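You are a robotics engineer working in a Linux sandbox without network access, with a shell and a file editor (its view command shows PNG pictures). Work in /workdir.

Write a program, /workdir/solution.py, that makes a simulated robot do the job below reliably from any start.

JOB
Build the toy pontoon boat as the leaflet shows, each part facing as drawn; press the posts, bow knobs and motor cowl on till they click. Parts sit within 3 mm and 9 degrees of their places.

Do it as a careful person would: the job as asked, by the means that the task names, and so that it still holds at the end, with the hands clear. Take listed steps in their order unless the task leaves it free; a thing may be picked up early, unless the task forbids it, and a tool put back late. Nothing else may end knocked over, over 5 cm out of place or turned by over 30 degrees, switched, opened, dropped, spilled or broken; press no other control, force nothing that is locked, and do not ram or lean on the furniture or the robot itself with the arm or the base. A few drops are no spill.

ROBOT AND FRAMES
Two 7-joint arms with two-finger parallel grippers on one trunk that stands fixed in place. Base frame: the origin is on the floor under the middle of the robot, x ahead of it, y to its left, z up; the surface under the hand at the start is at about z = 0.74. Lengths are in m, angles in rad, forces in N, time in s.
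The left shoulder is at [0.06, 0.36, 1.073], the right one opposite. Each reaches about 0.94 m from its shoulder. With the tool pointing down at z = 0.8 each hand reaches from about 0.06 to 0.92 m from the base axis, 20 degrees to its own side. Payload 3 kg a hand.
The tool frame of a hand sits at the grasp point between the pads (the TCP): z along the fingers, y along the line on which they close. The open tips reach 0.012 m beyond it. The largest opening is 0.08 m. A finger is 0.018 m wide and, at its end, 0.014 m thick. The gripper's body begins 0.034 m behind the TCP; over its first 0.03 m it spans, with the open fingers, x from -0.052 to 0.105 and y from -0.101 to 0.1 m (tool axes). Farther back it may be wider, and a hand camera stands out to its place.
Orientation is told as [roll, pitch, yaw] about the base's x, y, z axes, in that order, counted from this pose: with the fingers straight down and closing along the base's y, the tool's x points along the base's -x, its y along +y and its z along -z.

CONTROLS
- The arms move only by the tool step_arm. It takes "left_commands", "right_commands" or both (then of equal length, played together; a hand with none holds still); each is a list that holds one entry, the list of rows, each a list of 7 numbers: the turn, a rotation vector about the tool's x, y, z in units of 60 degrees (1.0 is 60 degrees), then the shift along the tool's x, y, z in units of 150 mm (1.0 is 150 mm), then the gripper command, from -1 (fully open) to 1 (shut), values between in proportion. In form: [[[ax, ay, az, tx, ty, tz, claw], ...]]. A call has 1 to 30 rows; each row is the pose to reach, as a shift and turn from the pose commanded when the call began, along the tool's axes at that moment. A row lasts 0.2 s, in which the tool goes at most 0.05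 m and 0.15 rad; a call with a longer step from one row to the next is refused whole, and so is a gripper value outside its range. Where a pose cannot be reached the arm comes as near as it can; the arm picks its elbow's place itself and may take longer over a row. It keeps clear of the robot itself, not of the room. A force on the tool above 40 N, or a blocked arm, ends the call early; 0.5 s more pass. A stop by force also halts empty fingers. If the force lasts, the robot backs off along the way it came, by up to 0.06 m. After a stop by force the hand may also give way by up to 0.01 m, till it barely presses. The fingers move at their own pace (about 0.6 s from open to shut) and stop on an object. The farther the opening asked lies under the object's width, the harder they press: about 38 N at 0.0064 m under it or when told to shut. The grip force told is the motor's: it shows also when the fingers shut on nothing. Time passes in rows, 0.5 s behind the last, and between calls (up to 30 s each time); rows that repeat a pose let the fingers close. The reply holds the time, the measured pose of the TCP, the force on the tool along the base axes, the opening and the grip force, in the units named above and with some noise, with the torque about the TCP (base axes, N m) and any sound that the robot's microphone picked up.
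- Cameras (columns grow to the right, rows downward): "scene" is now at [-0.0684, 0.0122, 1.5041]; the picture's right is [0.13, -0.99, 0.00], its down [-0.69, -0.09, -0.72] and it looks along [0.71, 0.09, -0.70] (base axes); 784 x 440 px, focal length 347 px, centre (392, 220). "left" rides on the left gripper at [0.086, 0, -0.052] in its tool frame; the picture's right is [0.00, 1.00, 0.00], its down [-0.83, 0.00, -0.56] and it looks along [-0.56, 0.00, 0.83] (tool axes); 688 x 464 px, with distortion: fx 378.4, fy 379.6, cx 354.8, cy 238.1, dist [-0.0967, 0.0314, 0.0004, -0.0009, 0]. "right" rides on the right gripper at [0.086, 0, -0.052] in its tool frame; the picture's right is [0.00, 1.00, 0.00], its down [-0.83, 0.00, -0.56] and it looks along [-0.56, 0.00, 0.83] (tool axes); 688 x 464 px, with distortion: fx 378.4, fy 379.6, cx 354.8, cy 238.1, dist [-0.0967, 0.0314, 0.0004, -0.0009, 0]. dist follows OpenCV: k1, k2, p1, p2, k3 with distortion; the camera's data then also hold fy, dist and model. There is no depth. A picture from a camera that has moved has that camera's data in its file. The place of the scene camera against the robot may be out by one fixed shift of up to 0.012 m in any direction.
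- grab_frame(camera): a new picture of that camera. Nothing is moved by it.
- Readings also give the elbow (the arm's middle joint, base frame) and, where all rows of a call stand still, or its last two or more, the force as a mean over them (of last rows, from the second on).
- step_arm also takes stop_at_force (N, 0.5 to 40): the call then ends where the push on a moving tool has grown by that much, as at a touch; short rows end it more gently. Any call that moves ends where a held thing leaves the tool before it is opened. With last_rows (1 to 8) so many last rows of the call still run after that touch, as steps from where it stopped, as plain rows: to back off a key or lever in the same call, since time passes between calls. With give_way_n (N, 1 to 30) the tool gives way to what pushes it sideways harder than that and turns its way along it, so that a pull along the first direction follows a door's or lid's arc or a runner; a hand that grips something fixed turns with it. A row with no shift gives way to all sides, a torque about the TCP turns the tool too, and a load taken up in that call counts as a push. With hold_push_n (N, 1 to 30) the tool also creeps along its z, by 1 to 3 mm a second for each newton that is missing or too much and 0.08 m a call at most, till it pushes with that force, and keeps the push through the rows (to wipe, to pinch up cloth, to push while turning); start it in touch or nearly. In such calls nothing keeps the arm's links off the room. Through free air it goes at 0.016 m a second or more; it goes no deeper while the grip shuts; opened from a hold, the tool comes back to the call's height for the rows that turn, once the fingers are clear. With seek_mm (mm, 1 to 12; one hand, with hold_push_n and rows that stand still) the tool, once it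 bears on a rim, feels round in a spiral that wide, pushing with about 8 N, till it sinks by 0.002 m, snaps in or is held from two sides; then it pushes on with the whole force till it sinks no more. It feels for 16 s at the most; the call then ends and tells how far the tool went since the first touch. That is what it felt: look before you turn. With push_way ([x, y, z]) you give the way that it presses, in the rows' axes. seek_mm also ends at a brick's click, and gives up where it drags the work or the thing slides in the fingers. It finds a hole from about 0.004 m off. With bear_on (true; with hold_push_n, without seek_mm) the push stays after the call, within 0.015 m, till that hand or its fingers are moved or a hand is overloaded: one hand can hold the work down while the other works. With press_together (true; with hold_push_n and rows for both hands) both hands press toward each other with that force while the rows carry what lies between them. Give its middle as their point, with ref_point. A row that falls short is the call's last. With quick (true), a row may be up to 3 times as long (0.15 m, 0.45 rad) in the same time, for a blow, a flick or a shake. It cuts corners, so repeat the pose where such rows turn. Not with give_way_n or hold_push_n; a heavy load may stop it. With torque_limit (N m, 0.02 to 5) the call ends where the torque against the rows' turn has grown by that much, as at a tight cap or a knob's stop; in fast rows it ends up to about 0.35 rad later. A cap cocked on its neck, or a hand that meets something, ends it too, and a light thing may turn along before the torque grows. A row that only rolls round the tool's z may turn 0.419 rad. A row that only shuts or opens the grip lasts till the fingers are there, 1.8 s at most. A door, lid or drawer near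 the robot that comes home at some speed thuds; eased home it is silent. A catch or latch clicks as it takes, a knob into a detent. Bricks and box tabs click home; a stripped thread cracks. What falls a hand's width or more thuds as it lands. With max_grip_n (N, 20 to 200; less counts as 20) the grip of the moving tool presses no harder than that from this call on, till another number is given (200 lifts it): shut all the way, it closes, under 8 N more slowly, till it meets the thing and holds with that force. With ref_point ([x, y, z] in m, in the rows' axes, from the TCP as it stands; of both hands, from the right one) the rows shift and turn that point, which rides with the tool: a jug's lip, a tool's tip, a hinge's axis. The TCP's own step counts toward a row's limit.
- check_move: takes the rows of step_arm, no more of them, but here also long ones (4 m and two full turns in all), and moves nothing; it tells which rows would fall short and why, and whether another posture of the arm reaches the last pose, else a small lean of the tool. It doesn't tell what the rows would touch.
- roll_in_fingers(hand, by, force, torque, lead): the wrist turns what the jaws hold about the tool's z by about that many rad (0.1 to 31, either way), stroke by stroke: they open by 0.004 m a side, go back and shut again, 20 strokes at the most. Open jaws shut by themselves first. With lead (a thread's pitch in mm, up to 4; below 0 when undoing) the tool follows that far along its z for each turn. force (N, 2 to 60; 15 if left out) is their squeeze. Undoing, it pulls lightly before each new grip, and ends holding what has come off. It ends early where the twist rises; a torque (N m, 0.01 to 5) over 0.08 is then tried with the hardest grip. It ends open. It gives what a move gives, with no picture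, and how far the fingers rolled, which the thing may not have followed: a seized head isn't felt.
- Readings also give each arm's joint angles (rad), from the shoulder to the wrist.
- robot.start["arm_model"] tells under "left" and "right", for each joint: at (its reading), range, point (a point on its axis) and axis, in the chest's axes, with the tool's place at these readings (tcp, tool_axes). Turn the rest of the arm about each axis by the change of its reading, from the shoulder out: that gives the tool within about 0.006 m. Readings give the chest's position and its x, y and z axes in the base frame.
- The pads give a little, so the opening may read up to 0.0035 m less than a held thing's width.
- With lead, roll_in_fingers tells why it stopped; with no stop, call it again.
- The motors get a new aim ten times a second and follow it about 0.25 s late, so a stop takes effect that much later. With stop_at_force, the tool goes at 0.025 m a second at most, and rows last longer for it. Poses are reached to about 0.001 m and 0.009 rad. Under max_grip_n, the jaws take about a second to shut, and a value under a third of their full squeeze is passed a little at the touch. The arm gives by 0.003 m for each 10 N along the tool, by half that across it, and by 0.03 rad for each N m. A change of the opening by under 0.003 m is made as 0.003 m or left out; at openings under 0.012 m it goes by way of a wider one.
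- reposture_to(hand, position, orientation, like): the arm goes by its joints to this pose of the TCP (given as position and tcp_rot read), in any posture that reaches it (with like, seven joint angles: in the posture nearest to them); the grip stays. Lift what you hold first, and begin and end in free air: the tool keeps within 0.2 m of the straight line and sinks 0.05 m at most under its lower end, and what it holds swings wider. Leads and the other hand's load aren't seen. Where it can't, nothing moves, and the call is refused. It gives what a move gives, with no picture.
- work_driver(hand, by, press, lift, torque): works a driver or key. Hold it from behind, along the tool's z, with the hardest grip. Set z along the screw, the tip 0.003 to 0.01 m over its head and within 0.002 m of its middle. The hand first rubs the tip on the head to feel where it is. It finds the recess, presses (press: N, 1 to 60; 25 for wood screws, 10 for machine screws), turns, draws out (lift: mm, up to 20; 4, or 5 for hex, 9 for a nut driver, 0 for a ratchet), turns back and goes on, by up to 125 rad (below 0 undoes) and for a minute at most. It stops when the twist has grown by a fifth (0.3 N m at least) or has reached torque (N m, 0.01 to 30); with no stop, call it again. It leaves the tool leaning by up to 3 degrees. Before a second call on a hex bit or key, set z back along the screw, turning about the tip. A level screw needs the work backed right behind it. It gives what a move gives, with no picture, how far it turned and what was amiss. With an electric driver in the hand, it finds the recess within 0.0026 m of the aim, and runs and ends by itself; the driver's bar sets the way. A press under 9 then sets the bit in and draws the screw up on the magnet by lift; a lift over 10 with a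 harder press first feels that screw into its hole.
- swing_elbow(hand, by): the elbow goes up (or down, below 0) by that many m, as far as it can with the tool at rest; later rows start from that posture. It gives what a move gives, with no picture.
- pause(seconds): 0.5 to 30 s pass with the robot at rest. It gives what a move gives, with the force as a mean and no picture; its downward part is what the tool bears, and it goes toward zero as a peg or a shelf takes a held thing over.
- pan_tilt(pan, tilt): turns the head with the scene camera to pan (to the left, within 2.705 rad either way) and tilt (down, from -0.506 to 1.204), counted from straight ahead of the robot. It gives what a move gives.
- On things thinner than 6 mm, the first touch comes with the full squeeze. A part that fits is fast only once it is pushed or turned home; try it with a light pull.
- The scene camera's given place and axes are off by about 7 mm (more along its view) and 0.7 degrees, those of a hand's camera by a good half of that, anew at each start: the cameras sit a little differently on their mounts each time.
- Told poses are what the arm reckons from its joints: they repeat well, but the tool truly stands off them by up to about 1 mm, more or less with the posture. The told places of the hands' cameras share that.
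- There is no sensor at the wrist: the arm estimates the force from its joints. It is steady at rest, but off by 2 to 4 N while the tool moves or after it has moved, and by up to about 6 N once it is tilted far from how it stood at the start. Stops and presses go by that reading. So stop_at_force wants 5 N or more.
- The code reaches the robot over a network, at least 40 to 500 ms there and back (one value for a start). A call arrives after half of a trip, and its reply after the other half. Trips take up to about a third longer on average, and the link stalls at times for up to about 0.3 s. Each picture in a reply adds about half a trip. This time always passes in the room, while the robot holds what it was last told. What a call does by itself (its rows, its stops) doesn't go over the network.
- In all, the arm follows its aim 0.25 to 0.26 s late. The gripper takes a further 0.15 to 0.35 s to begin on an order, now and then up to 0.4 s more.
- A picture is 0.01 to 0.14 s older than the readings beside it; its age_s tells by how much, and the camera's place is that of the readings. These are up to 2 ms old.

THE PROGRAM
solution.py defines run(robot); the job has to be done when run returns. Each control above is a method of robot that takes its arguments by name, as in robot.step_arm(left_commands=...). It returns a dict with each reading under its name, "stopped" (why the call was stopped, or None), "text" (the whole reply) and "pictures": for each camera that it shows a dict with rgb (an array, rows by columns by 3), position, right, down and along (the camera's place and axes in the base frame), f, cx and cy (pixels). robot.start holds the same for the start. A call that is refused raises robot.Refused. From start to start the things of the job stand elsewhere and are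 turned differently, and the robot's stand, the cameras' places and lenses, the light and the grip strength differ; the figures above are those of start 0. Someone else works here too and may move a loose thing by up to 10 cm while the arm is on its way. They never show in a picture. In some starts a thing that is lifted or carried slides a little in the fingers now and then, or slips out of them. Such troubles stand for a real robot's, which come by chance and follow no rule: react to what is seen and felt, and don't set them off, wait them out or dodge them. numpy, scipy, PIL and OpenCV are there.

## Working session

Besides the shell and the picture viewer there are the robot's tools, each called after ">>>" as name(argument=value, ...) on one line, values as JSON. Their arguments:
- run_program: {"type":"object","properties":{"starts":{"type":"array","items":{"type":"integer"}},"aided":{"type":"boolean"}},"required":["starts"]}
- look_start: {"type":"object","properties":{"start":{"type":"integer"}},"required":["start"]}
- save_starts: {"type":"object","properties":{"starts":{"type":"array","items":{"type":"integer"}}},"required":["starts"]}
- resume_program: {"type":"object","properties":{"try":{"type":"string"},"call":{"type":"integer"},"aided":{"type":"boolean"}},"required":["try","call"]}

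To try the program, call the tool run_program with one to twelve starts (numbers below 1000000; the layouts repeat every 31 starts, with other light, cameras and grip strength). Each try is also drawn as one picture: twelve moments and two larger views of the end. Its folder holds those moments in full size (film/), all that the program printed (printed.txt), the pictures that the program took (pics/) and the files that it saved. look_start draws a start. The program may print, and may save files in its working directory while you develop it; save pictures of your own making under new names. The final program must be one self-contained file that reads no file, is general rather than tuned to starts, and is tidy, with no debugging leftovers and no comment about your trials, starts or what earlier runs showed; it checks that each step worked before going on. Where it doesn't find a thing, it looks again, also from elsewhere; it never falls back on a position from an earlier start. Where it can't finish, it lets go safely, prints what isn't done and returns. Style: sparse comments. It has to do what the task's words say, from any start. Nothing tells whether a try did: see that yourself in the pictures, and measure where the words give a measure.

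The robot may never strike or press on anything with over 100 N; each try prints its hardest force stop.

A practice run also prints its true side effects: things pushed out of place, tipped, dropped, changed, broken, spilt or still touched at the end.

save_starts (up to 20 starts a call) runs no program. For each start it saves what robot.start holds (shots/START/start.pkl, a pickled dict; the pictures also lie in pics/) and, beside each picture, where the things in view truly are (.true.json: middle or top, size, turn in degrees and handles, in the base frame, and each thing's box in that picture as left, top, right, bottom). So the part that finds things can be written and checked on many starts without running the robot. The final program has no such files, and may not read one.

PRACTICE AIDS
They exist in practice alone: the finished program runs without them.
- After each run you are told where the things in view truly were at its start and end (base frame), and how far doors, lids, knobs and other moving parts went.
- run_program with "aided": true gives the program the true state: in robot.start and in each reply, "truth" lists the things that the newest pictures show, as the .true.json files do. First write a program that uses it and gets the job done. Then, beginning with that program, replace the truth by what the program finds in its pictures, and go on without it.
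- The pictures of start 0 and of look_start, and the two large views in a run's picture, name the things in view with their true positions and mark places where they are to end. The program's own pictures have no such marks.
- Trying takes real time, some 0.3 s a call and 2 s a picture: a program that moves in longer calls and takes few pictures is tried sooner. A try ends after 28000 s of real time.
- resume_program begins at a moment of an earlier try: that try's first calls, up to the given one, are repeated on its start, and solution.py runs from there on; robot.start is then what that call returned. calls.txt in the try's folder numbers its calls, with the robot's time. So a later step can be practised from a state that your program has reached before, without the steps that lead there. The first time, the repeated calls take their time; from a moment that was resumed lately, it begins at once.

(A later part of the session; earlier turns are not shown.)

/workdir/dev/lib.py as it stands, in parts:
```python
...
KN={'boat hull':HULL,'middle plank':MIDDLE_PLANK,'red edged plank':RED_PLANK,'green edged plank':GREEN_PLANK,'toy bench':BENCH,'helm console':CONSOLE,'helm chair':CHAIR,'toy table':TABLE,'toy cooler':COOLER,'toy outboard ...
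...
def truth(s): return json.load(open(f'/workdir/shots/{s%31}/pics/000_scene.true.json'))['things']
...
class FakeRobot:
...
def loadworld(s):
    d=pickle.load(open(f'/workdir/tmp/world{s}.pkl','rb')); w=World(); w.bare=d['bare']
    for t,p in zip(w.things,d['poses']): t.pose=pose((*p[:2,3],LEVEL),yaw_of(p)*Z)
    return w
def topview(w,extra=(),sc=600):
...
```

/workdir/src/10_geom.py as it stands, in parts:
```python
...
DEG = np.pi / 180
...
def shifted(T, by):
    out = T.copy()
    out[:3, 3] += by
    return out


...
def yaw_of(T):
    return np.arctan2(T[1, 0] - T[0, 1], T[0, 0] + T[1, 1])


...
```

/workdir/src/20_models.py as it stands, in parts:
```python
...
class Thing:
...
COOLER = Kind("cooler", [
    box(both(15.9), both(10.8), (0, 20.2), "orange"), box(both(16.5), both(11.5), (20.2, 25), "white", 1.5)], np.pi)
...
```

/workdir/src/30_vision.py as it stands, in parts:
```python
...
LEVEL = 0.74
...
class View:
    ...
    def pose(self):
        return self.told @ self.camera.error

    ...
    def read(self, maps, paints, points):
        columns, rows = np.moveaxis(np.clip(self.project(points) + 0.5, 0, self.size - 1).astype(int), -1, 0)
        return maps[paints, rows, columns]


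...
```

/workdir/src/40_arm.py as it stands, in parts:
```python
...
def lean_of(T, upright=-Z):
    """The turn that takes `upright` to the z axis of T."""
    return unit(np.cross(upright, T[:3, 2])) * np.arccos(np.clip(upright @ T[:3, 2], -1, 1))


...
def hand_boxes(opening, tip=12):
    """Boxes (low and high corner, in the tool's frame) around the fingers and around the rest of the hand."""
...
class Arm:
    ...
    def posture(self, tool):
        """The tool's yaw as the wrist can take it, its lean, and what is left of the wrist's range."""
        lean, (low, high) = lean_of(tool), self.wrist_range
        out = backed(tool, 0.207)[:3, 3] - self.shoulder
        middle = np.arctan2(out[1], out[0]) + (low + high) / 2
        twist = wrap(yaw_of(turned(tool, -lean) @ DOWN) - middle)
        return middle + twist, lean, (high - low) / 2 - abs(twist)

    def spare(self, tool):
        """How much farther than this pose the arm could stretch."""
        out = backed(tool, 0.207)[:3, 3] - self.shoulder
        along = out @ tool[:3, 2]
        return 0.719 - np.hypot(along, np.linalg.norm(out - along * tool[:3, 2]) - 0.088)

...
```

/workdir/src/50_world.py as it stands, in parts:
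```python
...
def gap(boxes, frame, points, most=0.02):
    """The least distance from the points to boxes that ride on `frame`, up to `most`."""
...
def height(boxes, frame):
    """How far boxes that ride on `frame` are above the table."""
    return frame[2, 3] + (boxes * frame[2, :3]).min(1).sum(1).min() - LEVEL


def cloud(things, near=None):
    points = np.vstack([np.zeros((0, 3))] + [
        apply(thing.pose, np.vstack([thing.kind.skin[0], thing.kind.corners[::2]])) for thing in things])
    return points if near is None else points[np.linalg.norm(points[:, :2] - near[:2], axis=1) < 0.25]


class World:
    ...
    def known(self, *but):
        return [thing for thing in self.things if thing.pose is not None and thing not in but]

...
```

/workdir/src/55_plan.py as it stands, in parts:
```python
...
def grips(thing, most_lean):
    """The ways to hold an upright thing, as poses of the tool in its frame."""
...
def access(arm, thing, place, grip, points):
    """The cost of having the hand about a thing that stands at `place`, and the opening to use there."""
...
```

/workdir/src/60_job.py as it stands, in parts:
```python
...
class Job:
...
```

```bash
cd /workdir && cat src/55_plan.py src/60_job.py
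```

```text
# ---------------------------------------------------------------- the leaflet's steps, and how the parts are held

Step = namedtuple("Step", "kind seat carrier clicks")
Grip = namedtuple("Grip", "pose width cost")
Plan = namedtuple("Plan", "cost arm grip opening goal")


def step(kind, x, y, z, carrier, yaw=0, clicks=False):
    """A part's seat on the boat: x runs to the bow, y to port."""
    return Step(kind, pose(np.array([x, y, z]) / 1000, yaw * DEG * Z), carrier, clicks)


DECK = 46.8
STEPS = [
    step(MIDDLE_PLANK, 0, 0, 38, HULL), step(RED_PLANK, 0, 50, 38, HULL), step(GREEN_PLANK, 0, -50, 38, HULL),
    step(COOLER, -80, 0, DECK, MIDDLE_PLANK), step(TABLE, 58, 0, DECK, MIDDLE_PLANK),
    step(BENCH, -60, 52, DECK, RED_PLANK), step(BENCH, 58, 52, DECK, RED_PLANK),
    step(BENCH, 58, -52, DECK, GREEN_PLANK, yaw=180),
    step(CHAIR, -79, -48, DECK, GREEN_PLANK), step(CONSOLE, -34, -48, DECK, GREEN_PLANK),
    step(OUTBOARD, -163, 0, 12, HULL),
    step(GREEN_KNOB, 113, -58, DECK, HULL, clicks=True), step(RED_KNOB, 113, 58, DECK, HULL, clicks=True),
    step(COWL, -163, 0, 59, OUTBOARD, clicks=True),
    *[step(POST, x, y, DECK, HULL, clicks=True) for x in BEAMS[:2] for y in both(58)],
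    step(CANOPY, -60, 0, DECK + 75.3, POST)]

# Per kind: place of the TCP, yaw of the tool (None for any), width and cost, in mm and degrees.
BY_EDGES = [((x, 0, 15), 0, 49, abs(x) / 40) for x in (0, -15, 15, -30, 30, -50, 50)]
HOLDS = {
    HULL: [((-7, y, 38), 90, 18, abs(y) / 20) for y in (0, -12, 12)],
    MIDDLE_PLANK: BY_EDGES, RED_PLANK: BY_EDGES, GREEN_PLANK: BY_EDGES,
    COOLER: [((0, 0, 16), 0, 23, 0), ((0, 0, 16), 90, 33, 0.1)],
    TABLE: [((0, 0, 28), None, 32, 0)],
    BENCH: [((0, 12.5, 31), 0, 9, 0), ((0, 3, 15), 90, 66, 0.8), ((0, 0, 16), 0, 34, 0.5)],
    CHAIR: [((-3, 0, 17), 0, 26, 0), ((-8.5, 0, 35), 90, 7, 0.6)],
    CONSOLE: [((0, 0, 25), 0, 32, 0), ((-1.5, 0, 27), 90, 25, 1)],
    OUTBOARD: [((0, 0, 43), None, 30, 0)],
    COWL: [((0, 0, 14.5), None, 30.8, 0)],
    RED_KNOB: [((0, 0, 14), None, 14.8, 0)], GREEN_KNOB: [((0, 0, 14), None, 14.8, 0)],
    POST: [((0, 0, 65), None, 13.2, 0)],
    CANOPY: [((0, 0, 20), 0, 24, 0)]}


def grips(thing, most_lean):
    """The ways to hold an upright thing, as poses of the tool in its frame."""
    found = []
    for place, yaw, width, cost in HOLDS[thing.base]:
        for turn in np.arange(0, 360, 15) if yaw is None else (yaw, yaw + 180):
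            for lean in np.arange(-most_lean, most_lean + 1, 10) * DEG:
                dip = 12 * np.cos(lean) + 9 * abs(np.sin(lean)) - 12
                tool = tool_pose((place + dip * Z) / 1000, turn * DEG) @ pose(turn=lean * Y)
                found.append(Grip(tool, width / 1000, cost + 2 * abs(lean)))
    return sorted(found, key=lambda grip: grip.cost)


def access(arm, thing, place, grip, points):
    """The cost of having the hand about a thing that stands at `place`, and the opening to use there."""
    tool = place @ grip.pose
    cost = max(arm.strain(tool), arm.strain(shifted(tool, 0.09 * Z)))
    if cost == np.inf:
        return cost, None
    fingers, body = hand_boxes(grip.width, tip=8)
    ups = [shifted(tool, up * Z) for up in (0, 0.02, 0.045, 0.08)]
    room = min(height(body, tool), gap(body, grip.pose, thing.kind.corners), *(gap(body, up, points) for up in ups))
    if room < 0.004:
        return np.inf, None
    opening = min(WIDE, grip.width + np.clip(min(gap(fingers, up, points) for up in ups), 0.004, 0.016))
    slack = min((opening - grip.width) / 2, *(gap(hand_boxes(opening, tip=8)[0], up, points) for up in ups))
    if slack < 0.0015:
        return np.inf, None
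    return cost + max(0, 1 - room / 0.015) + 3 * max(0, 1 - slack / 0.006) ** 2, opening


def plan_move(world, arms, thing, goals, most_lean=40):
    """The cheapest way to take a thing to one of the goals, which come with costs of their own; or None."""
    best, around, others = Plan(np.inf, *[None] * 4), {}, world.known(thing)
    points = cloud(others, thing.middle)
    for arm, grip in itertools.product(arms, grips(thing, most_lean)):
        if grip.cost >= best.cost:
            continue
        cost, opening = access(arm, thing, thing.pose, grip, points)
        for index, (goal, extra) in enumerate(goals):
            total = grip.cost + cost + extra
            if total < best.cost and total + arm.strain(goal @ grip.pose) < best.cost:
                if index not in around:
                    around[index] = cloud(others, goal[:3, 3])
                total += access(arm, thing, goal, grip, around[index])[0]
                if total < best.cost - 0.05:
                    best = Plan(total, arm, grip, opening, goal)
    return best if best.arm else None


# ---------------------------------------------------------------- the job

SURVEY = {  # place of the TCP, yaw and forward lean in degrees
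    "left": [((0.62, 0.15, 1.06), 0, 22), ((0.60, 0.52, 1.04), 0, -5), ((0.64, 0.62, 1.02), 80, 0),
             *[((0.68, 0.30, 0.91), yaw, 0) for yaw in (80, -5, -90, -175)]],
    "right": [((0.64, -0.12, 1.04), 0, 22), ((0.60, -0.16, 1.0), 0, -12),
              *[((0.72, -0.17, 0.91), yaw, 0) for yaw in (-70, 15, 100, 185)]]}
HOVER = 0.09
IN_HAND = (0.002, 0.002, 0.002, 0.02, 0.04, 0.02)


def apart(a, b):
    """Distance and angle between two poses."""
    return np.linalg.norm(a[:3, 3] - b[:3, 3]), np.linalg.norm(turn_of(inverse(a) @ b))


class Job:
    def __init__(self, robot):
        self.world = World()
        self.left, self.right = self.arms = Arm(robot, "left"), Arm(robot, "right")
        self.active = None

    def route(self, arm, goal):
        """The lowest way to a pose on which the hand and its load keep clear of all things."""
        points, boxes = cloud(self.world.known(arm.held)), np.vstack(hand_boxes(arm.opening))

        def room(tool):
            if not arm.held:
                return gap(boxes, tool, points)
            bounds, load = np.array([[arm.held.kind.low, arm.held.kind.high]]), tool @ inverse(arm.grip)
            return min(gap(boxes, tool, points), gap(bounds, load, points), height(bounds, load))
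        need = min(room(arm.pose), room(goal)) - 0.002
        for top, back in itertools.product(np.arange(min(arm.pose[2, 3], goal[2, 3]), 1.15, 0.02), (0, 0.08)):
            stops = [arm.pose, *(shifted(end, (-back, 0, max(0, top - end[2, 3]))) for end in (arm.pose, goal)), goal]
            legs = [arm.way(a, b, step=0.03 if arm.held else 0.04) for a, b in zip(stops, stops[1:])]
            poses = [tool for leg in legs if leg for tool in leg + leg[-1:]]
            if all(arm.spare(tool) > 0 and room(tool) >= need for tool in poses):
                return poses
        raise Trouble("no free way for the arm")

    def travel(self, arm, goal):
        for _ in range(3):
            if arm.play(self.route(arm, goal)):
                return
        raise Trouble("the arm is held up")

    def use(self, arm):
        """Leaves the table to one arm, and parks the other."""
        if arm is not self.active:
            other = self.right if arm is self.left else self.left
            self.travel(other, tool_pose((0.5, 0.6 * np.sign(other.shoulder[1]), 1.03)))
            self.active = arm

    def survey(self):
        for arm in self.arms:
            self.use(arm)
            for place, yaw, lean in SURVEY[arm.side]:
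                self.travel(arm, tool_pose(place, yaw * DEG, -lean * DEG * Y))
                self.world.take_in(arm.view())
            arm.camera.calibrated, arm.camera.traces = True, []

    def hunt(self, thing):
        raise Trouble(f"the {thing.kind.name} is lost")

    def pick(self, thing, plan):
        """Lifts a thing as planned; False if things have turned out otherwise."""
        arm, grip, planned = plan.arm, plan.grip, thing.pose
        self.use(arm)
        arm.opening = plan.opening
        self.travel(arm, shifted(thing.pose @ grip.pose, HOVER * Z))
        for above in (0.035, 0):
            found = self.world.sight(arm.view(), thing)
            cost, opening = access(arm, thing, thing.pose, grip, cloud(self.world.known(thing), thing.middle))
            shift, turn = apart(planned, thing.pose)
            if not found or cost == np.inf or shift > 0.01 or turn > 0.2:
                break
            arm.opening, tool = opening, thing.pose @ grip.pose
            arm.glide(shifted(tool, Z * (arm.pose[2, 3] - tool[2, 3])))
            if not arm.glide(shifted(tool, above * Z), step=0.005 if not above else 0.02, stop_at_force=12):
                break
        else:
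            arm.set_opening(0)
            if -0.005 < arm.read("width") - grip.width < 0.002:
                arm.held, arm.grip, thing.stand = thing, grip.pose, None
                arm.glide(shifted(arm.pose, 0.015 * Z), step=0.005)
                arm.glide(shifted(arm.pose, 0.03 * Z), step=0.015)
                return True
            arm.set_opening(opening)
        arm.glide(shifted(arm.pose, Z * max(0, (planned @ grip.pose)[2, 3] + HOVER - arm.pose[2, 3])))
        if not found:
            self.hunt(thing)
        return False

    def look_held(self, arm):
        """A view in which the held thing's place in the fingers has been measured."""
        view, thing = arm.view(), arm.held
        scene = self.world.known(thing)
        fit([view], thing, scene, IN_HAND, frame=view.tool)
        if not Verdict(view, thing, scene).good:
            raise Trouble(f"the {thing.kind.name} has slipped")
        arm.grip = inverse(thing.pose) @ view.tool
        return view

    def release(self, arm, width):
        arm.held = None
        arm.set_opening(width + 0.008)
        arm.glide(shifted(arm.pose, 0.01 * Z), step=0.005)
        arm.glide(shifted(arm.pose, 0.06 * Z))

    def set_down(self, plan):
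        arm, thing = plan.arm, plan.arm.held
        self.travel(arm, shifted(plan.goal @ arm.grip, 0.04 * Z))
        self.world.update(self.look_held(arm), thing)
        tool = plan.goal @ arm.grip
        arm.glide(shifted(tool, 0.04 * Z))
        arm.glide(shifted(tool, -0.001 * Z), step=0.005, stop_at_force=8)
        thing.pose = plan.goal
        self.release(arm, plan.grip.width)

    def move(self, thing, choose):
        for _ in range(5):
            plan = choose()
            if plan is None:
                raise Trouble(f"there is no way to move the {thing.kind.name}")
            if self.pick(thing, plan):
                return self.set_down(plan)
        raise Trouble(f"the {thing.kind.name} can't be picked up")

    def reach_left(self, arm, spots, points):
        """How far the arm could stretch beyond the farthest of these points, for a thing at each spot."""
        turns = Rotation.from_rotvec(spots[:, 2:3] * Z).as_matrix()[:, :2]
        return 0.8 - np.linalg.norm(spots[:, None, :2] + np.einsum("nij,kj->nki", turns, points) - arm.shoulder[:2], axis=2).max(1)

    def goals(self, spots, costs, count=12):
        chosen = []
        for index in np.argsort(costs)[:3000]:
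            x, y, yaw, _ = spots[index]
            goal = pose((x, y, LEVEL), yaw * Z)
            if len(chosen) < count and all(np.dot(apart(goal, other), (100, 4)) > 1 for other, _ in chosen):
                chosen.append((goal, costs[index]))
        return chosen

    def make_yard(self):
        """Brings the hull to where the left arm reaches all of it, and parks the canopy out of its way."""
        world = self.world
        canopy = next(thing for thing in world.things if thing.kind is CANOPY)
        spots = world.spots(HULL, np.arange(0, 360, 5) * DEG, world.boat, canopy)
        reach = self.reach_left(self.left, spots, np.array([step.seat[:3, 3] for step in STEPS]))
        yards = self.goals(spots, -3 * np.minimum(spots[:, 3] / 0.04, reach / 0.025) - 5 * np.minimum(reach, 0.06) + 4)
        world.things.append(Thing(HULL, yards[0][0]))
        spots = world.spots(CANOPY, np.arange(0, 360, 15) * DEG, canopy)
        world.things.pop()
        reach = self.reach_left(self.left, spots, np.zeros((1, 3)))
        goals = self.goals(spots, 4 - 3 * np.minimum(np.minimum(spots[:, 3], 0.06) / 0.04, reach / 0.02))
        self.move(canopy, lambda: plan_move(world, [self.left], canopy, goals, 20))
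        self.move(world.boat, lambda: plan_move(world, [self.left], world.boat, yards, 30))

    def stage(self, thing):
        """Puts a thing on a free spot from which it can be mounted."""
        spots = self.world.spots(thing.kind, np.arange(0, 360, 30) * DEG, thing)
        reach = np.minimum(*(self.reach_left(arm, spots, np.zeros((1, 3))) for arm in self.arms))
        goals = self.goals(spots, 4 - 3 * np.minimum(np.minimum(spots[:, 3], 0.09) / 0.05, reach / 0.025), 40)
        self.move(thing, lambda: plan_move(self.world, self.arms, thing, goals))

    def seats(self, step):
        period = step.kind.period or 30 * DEG
        lift = 0.007 * Z if step.kind in (RED_PLANK, GREEN_PLANK) else 0 * Z
        return [(shifted(self.world.boat.pose @ step.seat @ pose(turn=spin * Z), lift), 0)
                for spin in np.arange(0, 6.28, period)]

    def target(self, view, step):
        """Where the view shows the seat of this step."""
        world, boat = self.world, self.world.boat
        if not (world.confirm(view, boat) or world.seek(view, boat, 0.13, 0.2)):
            raise Trouble("the boat is not in sight")
        return boat.pose @ step.seat

    def take(self, step):
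        world = self.world
        if step.kind is POST and not any(thing.kind is POST for thing in world.things):
            *rest, piece = world.rack.pieces
            world.rack.arrange(rest)
            world.things.append(Thing(POST, world.rack.pose @ piece[1]))
            world.things[-1].stand = piece
        for _ in range(8):
            thing = min((thing for thing in world.known() if thing.kind is step.kind),
                        key=lambda thing: np.linalg.norm(thing.middle - self.left.shoulder))
            plan = plan_move(world, [self.left], thing, self.seats(step), 20)
            if plan is None or plan.cost > 2:
                self.stage(thing)
            elif self.pick(thing, plan):
                return plan
        raise Trouble(f"the {step.kind.name} can't be picked up")

    def mount(self, step):
        plan = self.take(step)
        world, arm, thing = self.world, plan.arm, plan.arm.held
        spin = pose(turn=yaw_of(inverse(world.boat.pose @ step.seat) @ plan.goal) * Z)
        entry = 0.018 if step.kind in (RED_PLANK, GREEN_PLANK) else 0.009
        self.travel(arm, shifted(plan.goal @ arm.grip, (entry + 0.03) * Z))
        for above in (0.003, 0.003):
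            seat = self.target(self.look_held(arm), step)
            tool = seat @ spin @ arm.grip
            arm.glide(shifted(tool, Z * (arm.pose[2, 3] - tool[2, 3])), shifted(tool, (entry + above) * Z), step=0.01)
        self.insert(arm, step, tool)
        self.release(arm, plan.grip.width)
        world.things.remove(thing)
        self.check(arm, step, plan)
        world.boat.arrange(world.boat.pieces + [(step.kind, step.seat)])

    def insert(self, arm, step, tool):
        arm.glide(shifted(tool, -0.004 * Z), step=0.001, stop_at_force=10)
        print("   down to %.1f" % (1e3 * (arm.measured()[2, 3] - tool[2, 3])), arm.read("ft_force"), arm.reply["stopped"], [l for l in arm.reply["text"].split("\n") if "sound" in l or "click" in l])
        if step.clicks:
            arm.glide(shifted(tool, -0.014 * Z), step=0.001, stop_at_force=28)
            print("   pressed to %.1f" % (1e3 * (arm.measured()[2, 3] - tool[2, 3])), arm.read("ft_force"), arm.reply["stopped"], [l for l in arm.reply["text"].split("\n") if "sound" in l or "click" in l])

    def check(self, arm, step, plan):
        view = arm.view()
        seat = self.target(view, step)
        thing = Thing(step.kind, seat)
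        fit([view], thing, self.world.known())
        verdict = Verdict(view, thing, self.world.known())
        off = inverse(seat) @ thing.pose
        print("   check", off[:3, 3] * 1e3, "%.1f" % (yaw_of(off) / DEG), "score %.2f" % verdict.score, verdict.good)

    def build(self):
        self.survey()
        self.make_yard()
        for step in STEPS:
            self.mount(step)


def run(robot):
    job = Job(robot)
    try:
        job.build()
    except Trouble as trouble:
        print("not done:", trouble)
```

```bash
cd /workdir && cat dev/hooks.py dev/lib.py dev/t_plan.py; ls src; cat src/00*.py
```

```text
# ---- dev hooks
import pickle, time as _time, traceback
np.set_printoptions(precision=2, suppress=True, linewidth=200)
_n, _calls, _log = [0], [0], open('log.txt', 'w')
def log(*a):
    print('[%d]' % _calls[0], *a, file=_log, flush=True)
class _Robot:
    def __init__(s, r): s.r, s.start = r, r.start
    def __getattr__(s, name):
        def call(**kw):
            _calls[0] += 1
            out = getattr(s.r, name)(**kw); s.last = out
            extra = [l for l in out['text'].split('\n') if ':' not in l[:24] or 'sound' in l or 'heard' in l or 'stopped' in l]
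            if name != 'grab_frame' and (extra or out['stopped']): log('   ', name, out['stopped'], extra)
            return out
        return call
def _state(job):
    w = job.world
    return dict(things=[(t.base.name, t.pose, [(k.name, s) for k, s in t.pieces] if isinstance(t, Stack) else None, t.stand and t.stand[1]) for t in w.things], bare=np.packbits(w.bare),
                arms=[(a.camera.error, a.camera.calibrated, a.pose, a.opening, a.offset, a.grip, w.things.index(a.held) if a.held else None) for a in job.arms], active=job.active and job.active.side, call=_calls[0])
def _restore(job, st):
    w = job.world; kinds = {k.name: k for k in globals().values() if isinstance(k, Kind)}; w.things = []
    for name, p, pieces, stand in st['things']:
        t = {'leaflet': w.leaflet, 'hull': w.boat, 'post rack': w.rack}.get(name) or Thing(kinds[name])
        t.pose = p; w.things.append(t)
        if pieces: t.arrange([(kinds[k], s) for k, s in pieces], t.kind.period if len(pieces) == len(t.pieces) else 2 * np.pi)
        if stand is not None: t.stand = (POST, stand)
    w.bare = np.unpackbits(st['bare'])[:w.bare.size].reshape(w.bare.shape) > 0
    for a, (e, c, p, o, off, g, h) in zip(job.arms, st['arms']):
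        a.camera.error, a.camera.calibrated, a.pose, a.opening, a.offset, a.grip, a.held = e, c, p, o, off, g, None if h is None else w.things[h]
        if a.side == st['active']: job.active = a
    _calls[0] = st['call']
_job = [None]
def _wrap(cls, name, before=None, after=None):
    orig = getattr(cls, name)
    def f(self, *a, **k):
        if before: before(self, *a, **k)
        out = orig(self, *a, **k)
        if after: after(out, self, *a, **k)
        return out
    setattr(cls, name, f)
def _after_view(v, arm):
    _n[0] += 1; pic = dict(arm.robot.last['pictures'][arm.side]); pic['rgb'] = cv2.imencode('.png', pic['rgb'])[1]
    pickle.dump(dict(pic=pic, side=arm.side, width=float(arm.read('width')), state=_state(_job[0])), open('v%03d.pkl' % _n[0], 'wb'))
    log('view', _n[0], arm.side, (v.tool[:3, 3] * 1e3).round(1), 'q', arm.read('joint angles'), 'w %.1f' % (1e3 * arm.read('width')), 'cpu %.0f' % _time.process_time())
_wrap(Arm, 'view', after=_after_view)
_wrap(World, 'take_in', after=lambda o, w, v: log('   known', len(w.known()), 'traces', len(v.camera.traces[-1]), v.camera.error[:3, 3] * 1e3, turn_of(v.camera.error) / DEG))
def _pl(job, thing, plan):
    lean = np.linalg.norm(lean_of(thing.pose @ plan.grip.pose)) / DEG
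    log('pick', thing.kind.name, plan.arm.side, 'at', (thing.pose[:3, 3] * 1e3).round(), 'yaw %.0f' % (yaw_of(thing.pose) / DEG), 'cost %.2f lean %.0f open %.0f' % (plan.cost, lean, plan.opening * 1e3), 'grip', plan.grip.pose[:3, 3] * 1e3, 'to', (plan.goal[:3, 3] * 1e3).round(), '%.0f' % (yaw_of(plan.goal) / DEG))
_wrap(Job, 'pick', _pl, lambda o, job, thing, plan: log('   picked', o, 'w %.1f' % (1e3 * plan.arm.read('width')), plan.arm.read('ft_force')))
_g = [None]
def _bh(job, arm): _g[0] = arm.grip
def _ah(v, job, arm):
    d = inverse(arm.grip) @ _g[0]; vd = Verdict(v, arm.held, job.world.known(arm.held))
    log('   in hand moved', d[:3, 3] * 1e3, turn_of(d) / DEG, 'c%.2f p%.2f e%.2f f%.2f sh%.2f' % (vd.colour, vd.worst_paint, vd.edges, vd.fringe, vd.shown))
_wrap(Job, 'look_held', _bh, _ah)
def _at(seat, job, view, step):
    held = next((a.held for a in job.arms if a.held), None); vd = Verdict(view, job.world.boat, job.world.known(job.world.boat))
    log('   seat', seat[:3, 3] * 1e3, '%.2f' % (yaw_of(seat) / DEG), 'held off', held and (held.pose[:3, 3] - seat[:3, 3]) * 1e3, 'c%.2f p%.2f e%.2f f%.2f sh%.2f' % (vd.colour, vd.worst_paint, vd.edges, vd.fringe, vd.shown))
_wrap(Job, 'target', after=_at)
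def _bm(job, step):
    i = next(i for i, s in enumerate(STEPS) if s is step); log('STEP', i, step.kind.name); print('step', i, step.kind.name, 'call', _calls[0])
    pickle.dump(_state(job), open('s%02d.pkl' % i, 'wb'))
_wrap(Job, 'mount', _bm)
_wrap(Job, '__init__', after=lambda o, job, r: _job.__setitem__(0, job))
_run = run
def run(robot):
    try: _run(_Robot(robot))
    except Exception: log(traceback.format_exc()); print(traceback.format_exc()[-900:])
import pickle,glob,json,time,sys
for _f in sorted(glob.glob('/workdir/src/*.py')): exec(compile(open(_f).read(),_f,'exec'))
np.set_printoptions(precision=3,suppress=True,linewidth=200)
KN={'boat hull':HULL,'middle plank':MIDDLE_PLANK,'red edged plank':RED_PLANK,'green edged plank':GREEN_PLANK,'toy bench':BENCH,'helm console':CONSOLE,'helm chair':CHAIR,'toy table':TABLE,'toy cooler':COOLER,'toy outboard':OUTBOARD,'boat canopy':CANOPY,'motor cowl':COWL,'red bow knob':RED_KNOB,'green bow knob':GREEN_KNOB}
def overlay(view,scene,sc=2,fing=True):
    im=cv2.resize(np.clip(view.rgb*[112,135,112]-12,0,255).astype(np.uint8),None,fx=sc,fy=sc,interpolation=cv2.INTER_CUBIC)[:,:,::-1].copy()
    for t in scene:
        tr=Trace(view,t,[o for o in scene if o is not t],0.001)
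        for u,w in zip(view.project(apply(t.pose,tr.points)),tr.weight): cv2.circle(im,tuple(int(a) for a in np.round((u+.5)*sc-.5)),1,(255,0,255) if w else (0,0,0),-1)
    if fing:
        for s in view.fingers.kind.solids: cv2.polylines(im,[cv2.convexHull(((view.project(apply(view.tool,s.corners))+.5)*sc).astype(np.int32))],True,(0,255,255),1)
    return im[::-1,::-1].copy()
def truth(s): return json.load(open(f'/workdir/shots/{s%31}/pics/000_scene.true.json'))['things']
def loadview(f,cams):
    d=pickle.load(open(f,'rb')); return View(d['pic'],cams[d['side']],d['width']),d
def errs(w,s):
    out=[]
    for t in w.known():
        k=HULL if t is w.boat else t.kind; c=[a for a in truth(s) if KN[a['name']] is k]
        if c:
            a=min(c,key=lambda a:np.linalg.norm(t.pose[:2,3]-a['centre'][:2])); e=(t.pose[:2,3]-a['centre'][:2])*1e3; dy=wrap(yaw_of(t.pose)-a['yaw']*DEG,k.period)/DEG if k.period else 0
            out.append(f'{k.name[:9]} {e[0]:.1f},{e[1]:.1f},{dy:.0f}')
        else: out.append(f'{t.kind.name} {t.pose[:2,3]} {yaw_of(t.pose)/DEG:.0f}')
    return ' | '.join(out)
class FakeRobot:
    def __init__(s,n=0): s.start=pickle.load(open(f'/workdir/shots/{n}/start.pkl','rb'))
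def loadworld(s):
    d=pickle.load(open(f'/workdir/tmp/world{s}.pkl','rb')); w=World(); w.bare=d['bare']
    for t,p in zip(w.things,d['poses']): t.pose=pose((*p[:2,3],LEVEL),yaw_of(p)*Z)
    return w
def topview(w,extra=(),sc=600):
    im=np.full((int(.75*sc),int(1.65*sc),3),40,np.uint8); px=lambda P:np.column_stack([(1.0-P[:,1])*sc,(1.15-P[:,0])*sc]).astype(np.int32)
    im[cv2.resize(w.bare.astype(np.uint8)[::-1,::-1],im.shape[1::-1],interpolation=cv2.INTER_NEAREST)>0]=(70,90,70)
    for t in w.known():
        for s_,p in zip(t.kind.solids,t.kind.paints): cv2.fillConvexPoly(im,cv2.convexHull(px(apply(t.pose,s_.corners))),np.clip(COLOURS[p]*[112,135,112],0,255)[::-1].tolist())
    for k,T in extra: cv2.polylines(im,[cv2.convexHull(px(apply(T,k.corners)))],True,(255,0,255),1)
    for y in(.36,-.36): cv2.circle(im,tuple(px(np.array([[.06,y,0]]))[0].tolist()),int(.8*sc),(0,255,255),1)
    return im
exec(open('/workdir/dev/lib.py').read())
for s in map(int,sys.argv[1:]):
    job=Job(FakeRobot(s)); job.world=w=loadworld(s); t0=time.time()
    def pick(thing,plan):
        print(f'  {thing.kind.name:18s}',plan.arm.side,'cost %.2f lean %.0f open %.0f'%(plan.cost,np.linalg.norm(lean_of(thing.pose@plan.grip.pose))/DEG,plan.opening*1e3),plan.grip.pose[:3,3]*1e3,'to',plan.goal[:2,3],round(yaw_of(plan.goal)/DEG),'t%.0f'%(time.time()-t0))
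        a=plan.arm; a.held,a.grip=thing,plan.grip.pose; a.pose=shifted(thing.pose@a.grip,.045*Z); job.route(a,shifted(plan.goal@a.grip,.04*Z)); return True
    def set_down(plan): plan.arm.held.pose=plan.goal; plan.arm.held=None
    job.pick,job.set_down=pick,set_down
    try:
        job.make_yard()
        for st in STEPS:
            p=job.take(st); w.things.remove(p.arm.held); p.arm.held=None; w.boat.arrange(w.boat.pieces+[(st.kind,st.seat)])
    except Trouble as e: print('TROUBLE',e)
10_geom.py
20_models.py
30_vision.py
40_arm.py
50_world.py
55_plan.py
60_job.pycat: 'src/00*.py': No such file or directory
```

View /workdir/start0/pics/000_scene.png

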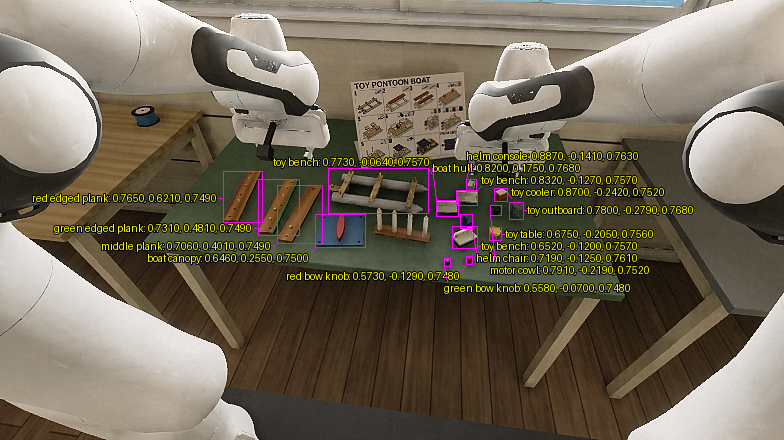

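```bash
cd /workdir && cat > /tmp/t1.py <<'EOF'
exec(open('/workdir/dev/lib.py').read())
ims=[topview(loadworld(s)) for s in (0,3,6,9)]
cv2.imwrite('tmp/m.png',np.vstack([np.hstack(ims[:2]),np.hstack(ims[2:])]))
EOF
python3 /tmp/t1.py; time python3 dev/t_plan.py 0
```

```text
  canopy             left cost 1.23 lean 0 open 40 [ 0.  0. 20.] to [0.6  0.75] -90 t1
  hull               left cost 1.55 lean 0 open 34 [-7.  0. 38.] to [0.695 0.27 ] -5 t1
  middle plank       left cost 1.25 lean 0 open 65 [50.  0. 15.] to [0.695 0.27 ] -5 t1
  red edged plank    left cost 0.96 lean 0 open 65 [ 0.  0. 15.] to [0.699 0.32 ] -5 t2
  green edged plank  left cost 1.71 lean 0 open 65 [30.  0. 15.] to [0.691 0.22 ] -5 t2
TROUBLE there is no way to move the cooler
real	0m2.735s
user	0m3.365s
sys	0m0.072s
```

View /workdir/tmp/m.png

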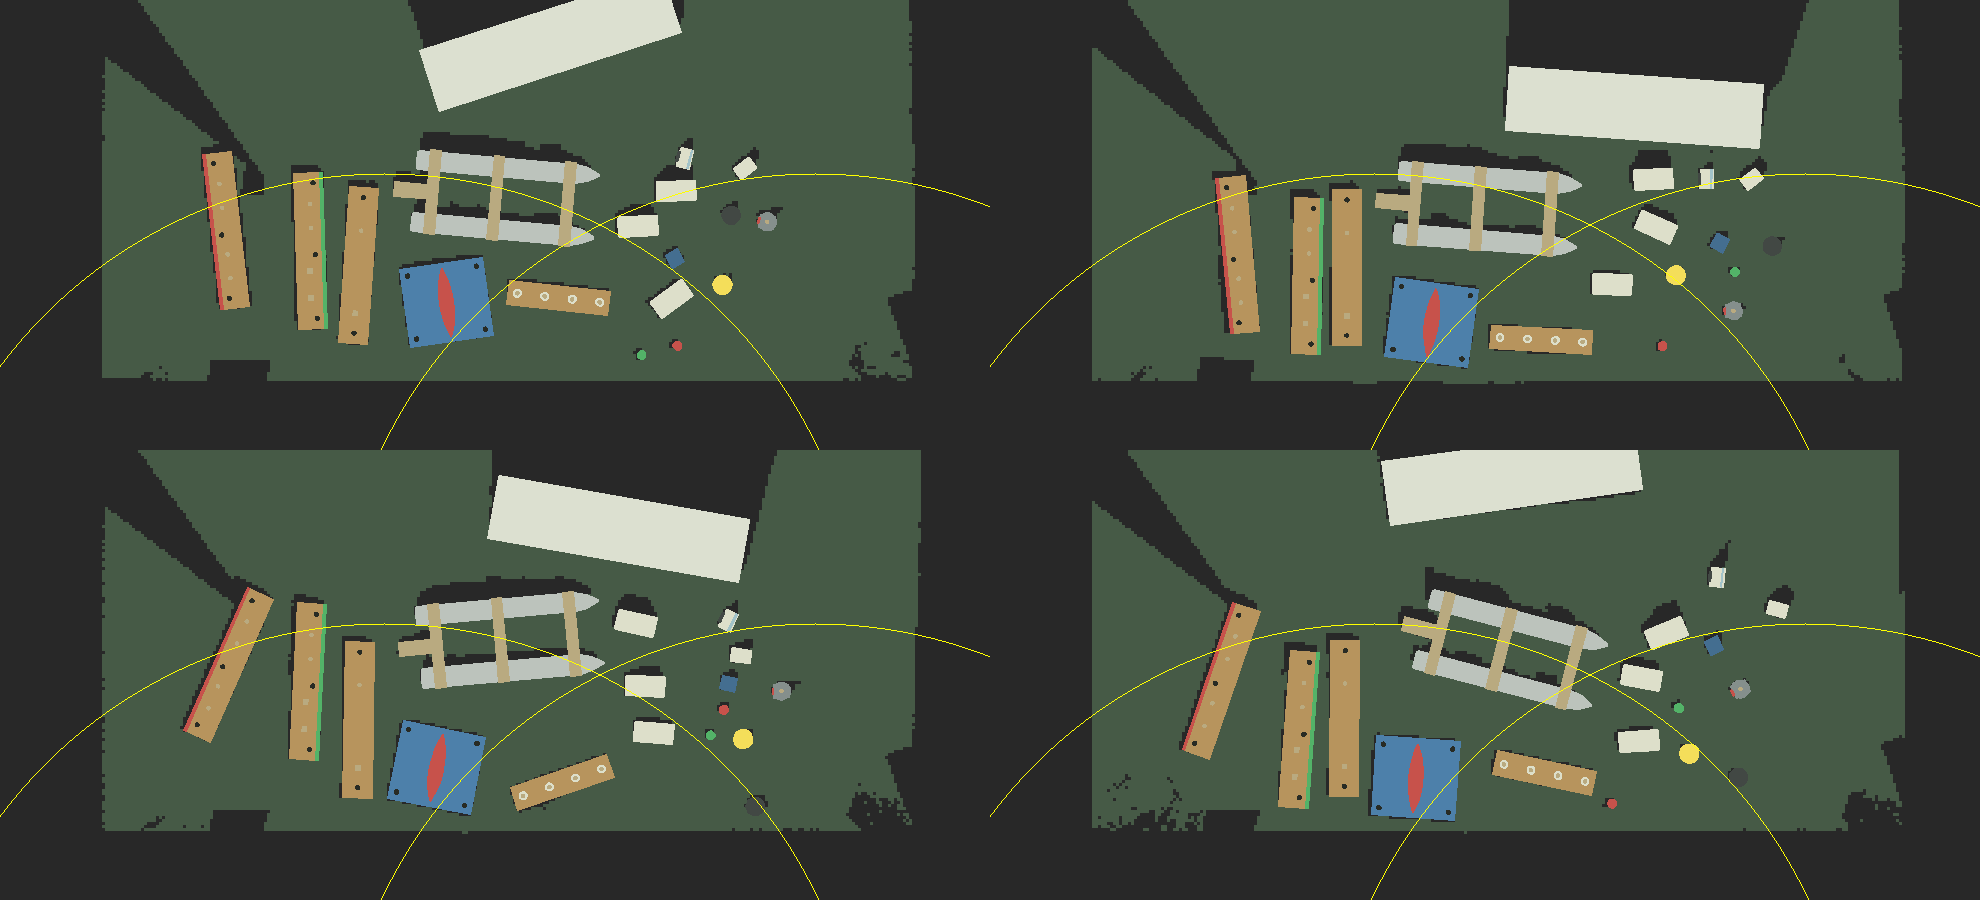

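```bash
cd /workdir && cat > /tmp/t2.py <<'EOF'
exec(open('/workdir/dev/lib.py').read())
s=0
job=Job(FakeRobot(s)); job.world=w=loadworld(s)
t=next(t for t in w.things if t.kind is COOLER); arm=job.right
pts=cloud(w.known(t),t.middle)
print(t.pose[:3,3],yaw_of(t.pose)/DEG, arm.wrist_range, arm.shoulder)
for g in grips(t,40):
    tool=t.pose@g.pose
    f,b=hand_boxes(g.width,8)
    print(g.width,'lean',(lean_of(tool)/DEG).round(),'spare %.3f %.3f'%(arm.spare(tool),arm.spare(shifted(tool,.09*Z))),'twist %.2f'%arm.posture(tool)[2],'h %.3f self %.3f'%(height(b,tool),gap(b,g.pose,t.kind.corners)),'others %.3f'%gap(b,tool,pts),access(arm,t,t.pose,g,pts))
EOF
python3 /tmp/t2.py
```

```text
[ 0.87  -0.242  0.74 ] 128.29826555090014 [-2.077  3.648] [ 0.06  -0.36   1.073]
0.023 lean [ 0. -0.  0.] spare -0.019 -0.012 twist 1.55 h 0.050 self 0.020 others 0.000 (inf, None)
0.023 lean [ 0. -0.  0.] spare -0.019 -0.012 twist 1.03 h 0.050 self 0.020 others 0.000 (inf, None)
0.033 lean [ 0. -0.  0.] spare -0.019 -0.012 twist -0.02 h 0.050 self 0.020 others 0.016 (inf, None)
0.033 lean [ 0. -0.  0.] spare -0.019 -0.012 twist 2.60 h 0.050 self 0.020 others 0.007 (inf, None)
0.023 lean [ 8.  6. -0.] spare -0.037 -0.030 twist 1.52 h 0.044 self 0.020 others 0.000 (inf, None)
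0.023 lean [-8. -6.  0.] spare -0.004 0.005 twist 1.59 h 0.045 self 0.020 others 0.000 (inf, None)
0.023 lean [-8. -6.  0.] spare -0.004 0.005 twist 0.99 h 0.044 self 0.020 others 0.000 (inf, None)
0.023 lean [ 8.  6. -0.] spare -0.037 -0.030 twist 1.07 h 0.045 self 0.020 others 0.000 (inf, None)
0.033 lean [-6.  8.  0.] spare -0.050 -0.044 twist 0.00 h 0.044 self 0.020 others 0.011 (inf, None)
0.033 lean [ 6. -8.  0.] spare 0.008 0.018 twist -0.04 h 0.045 self 0.020 others 0.020 (inf, None)
0.033 lean [ 6. -8.  0.] spare 0.008 0.018 twist 2.62 h 0.044 self 0.020 others 0.000 (inf, None)
0.033 lean [-6.  8.  0.] spare -0.050 -0.044 twist 2.58 h 0.045 self 0.020 others 0.011 (inf, None)
0.023 lean [16. 12. -0.] spare -0.057 -0.051 twist 1.48 h 0.024 self 0.020 others 0.008 (inf, None)
0.023 lean [-16. -12.   0.] spare 0.008 0.019 twist 1.63 h 0.038 self 0.020 others 0.000 (inf, None)
0.023 lean [-16. -12.   0.] spare 0.008 0.019 twist 0.95 h 0.024 self 0.020 others 0.000 (inf, None)
0.023 lean [16. 12. -0.] spare -0.057 -0.051 twist 1.10 h 0.038 self 0.020 others 0.008 (inf, None)
0.033 lean [-12.  16.   0.] spare -0.083 -0.077 twist 0.02 h 0.024 self 0.020 others 0.005 (inf, None)
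0.033 lean [ 12. -16.   0.] spare 0.030 0.043 twist -0.06 h 0.038 self 0.020 others 0.012 (inf, None)
0.033 lean [ 12. -16.   0.] spare 0.030 0.043 twist 2.65 h 0.024 self 0.020 others 0.000 (inf, None)
0.033 lean [-12.  16.   0.] spare -0.083 -0.077 twist 2.56 h 0.038 self 0.020 others 0.005 (inf, None)
0.023 lean [24. 19. -0.] spare -0.079 -0.072 twist 1.45 h 0.004 self 0.020 others 0.015 (inf, None)
0.023 lean [-24. -19.   0.] spare 0.018 0.031 twist 1.67 h 0.028 self 0.020 others 0.000 (inf, None)
0.023 lean [-24. -19.   0.] spare 0.018 0.031 twist 0.91 h 0.004 self 0.020 others 0.000 (inf, None)
0.023 lean [24. 19. -0.] spare -0.079 -0.072 twist 1.13 h 0.028 self 0.020 others 0.015 (inf, None)
0.033 lean [-19.  24.   0.] spare -0.117 -0.112 twist 0.04 h 0.004 self 0.020 others 0.000 (inf, None)
0.033 lean [ 19. -24.   0.] spare 0.047 0.064 twist -0.09 h 0.028 self 0.020 others 0.003 (inf, None)
0.033 lean [ 19. -24.   0.] spare 0.047 0.064 twist 2.67 h 0.004 self 0.020 others 0.000 (inf, None)
0.033 lean [-19.  24.   0.] spare -0.117 -0.112 twist 2.54 h 0.028 self 0.020 others 0.000 (inf, None)
0.023 lean [31. 25. -0.] spare -0.102 -0.093 twist 1.42 h -0.017 self 0.019 others 0.020 (inf, None)
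0.023 lean [-31. -25.   0.] spare 0.023 0.039 twist 1.71 h 0.016 self 0.019 others 0.000 (inf, None)
0.023 lean [-31. -25.   0.] spare 0.023 0.039 twist 0.88 h -0.017 self 0.019 others 0.000 (inf, None)
0.023 lean [31. 25. -0.] spare -0.102 -0.093 twist 1.16 h 0.016 self 0.019 others 0.020 (inf, None)
0.033 lean [-25.  31.   0.] spare -0.152 -0.145 twist 0.05 h -0.017 self 0.020 others 0.000 (inf, None)
0.033 lean [ 25. -31.   0.] spare 0.058 0.079 twist -0.11 h 0.016 self 0.020 others 0.000 (inf, None)
0.033 lean [ 25. -31.   0.] spare 0.058 0.079 twist 2.69 h -0.017 self 0.020 others 0.000 (inf, None)
0.033 lean [-25.  31.   0.] spare -0.152 -0.145 twist 2.53 h 0.016 self 0.020 others 0.000 (inf, None)
```

```bash
cd /workdir && cat > /tmp/t3.py <<'EOF'
exec(open('/workdir/dev/lib.py').read())
for s in range(12):
    out=[]
    for t in truth(s):
        c=np.array(t['centre'][:2]); d=min(np.linalg.norm(c-(0.06,y)) for y in (.36,-.36))
        if d>0.79: out.append('%s %.3f (%d)'%(t['name'].split()[-1],d,t['yaw']))
    print(s,len(truth(s)),', '.join(out))
print(truth(0)[0])
EOF
python3 /tmp/t3.py
```

```text
0 16 bench 0.806 (-89), console 0.856 (-104), cooler 0.819 (-52)
1 16 bench 0.870 (-104), console 0.860 (-85)
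2 16 console 0.829 (-78), cooler 0.810 (-93)
3 16 bench 0.832 (-88), console 0.810 (-92), cooler 0.797 (-52)
4 16 bench 0.807 (-78)
5 16 bench 0.794 (-88)
6 16 hull 0.796 (-85), bench 0.857 (-102), console 0.819 (-115)
7 16 bench 0.820 (-84), console 0.847 (-117), cooler 0.800 (-65)
8 16 bench 0.840 (-114), chair 0.795 (-105), cooler 0.866 (-84)
9 16 bench 0.819 (-68), console 0.891 (-95), cooler 0.825 (-106)
10 16 bench 0.829 (-62), cooler 0.838 (-117)
11 16 bench 0.821 (-75), console 0.793 (-72), cooler 0.841 (-101)
{'name': 'boat hull', 'centre': [0.82, 0.175, 0.768], 'size': [0.337, 0.14, 0.056], 'yaw': -95.0, 'tilt': 0, 'foot_top_z': [0.74, 0.796], 'box': [328, 168, 428, 213]}
```

```bash
cd /workdir && cat > /tmp/t4.py <<'EOF'
exec(open('/workdir/dev/lib.py').read())
job=Job(FakeRobot(0))
for s in range(12):
    out=[]
    for t in truth(s):
        c=np.array(t['centre'][:2]); d=min(np.linalg.norm(c-(0.06,y)) for y in (.36,-.36))
        if d>0.80:
            th=Thing(KN[t['name']],pose((*c,LEVEL),t['yaw']*DEG*Z)); best=(-1,)
            arm=job.right
            for g in grips(th,60):
                tool=th.pose@g.pose; f,b=hand_boxes(g.width,8)
                if height(b,tool)>0.004 and gap(b,g.pose,th.kind.corners)>0.004 and arm.posture(tool)[2]>0.3: best=max(best,(round(arm.spare(tool),3),round(np.linalg.norm(lean_of(tool))/DEG),g.width))
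            out.append('%s %.3f %s'%(t['name'].split()[-1],d,best))
    print(s,', '.join(out).replace('np.float64',''))
EOF
python3 /tmp/t4.py
```

```text
0 bench 0.806 ((0.072), 40, 0.066), console 0.856 ((0.032), 50, 0.025), cooler 0.819 ((0.03), 20, 0.033)
1 bench 0.870 ((0.004), 40, 0.066), console 0.860 ((0.032), 50, 0.025)
2 console 0.829 ((0.061), 50, 0.025), cooler 0.810 ((0.073), 40, 0.033)
3 bench 0.832 ((0.048), 40, 0.066), console 0.810 ((0.078), 50, 0.025)
4 bench 0.807 ((0.073), 40, 0.066)
5 
6 bench 0.857 ((0.017), 40, 0.066), console 0.819 ((0.061), 50, 0.025)
7 bench 0.820 ((0.061), 40, 0.066), console 0.847 ((0.034), 50, 0.025)
8 bench 0.840 ((0.025), 40, 0.066), cooler 0.866 ((0.02), 40, 0.033)
9 bench 0.819 ((0.062), 40, 0.066), console 0.891 ((0.003), 50, 0.025), cooler 0.825 ((0.056), 40, 0.033)
10 bench 0.829 ((0.052), 40, 0.066), cooler 0.838 ((0.033), 40, 0.033)
11 bench 0.821 ((0.06), 40, 0.066), cooler 0.841 ((0.041), 40, 0.033)
```

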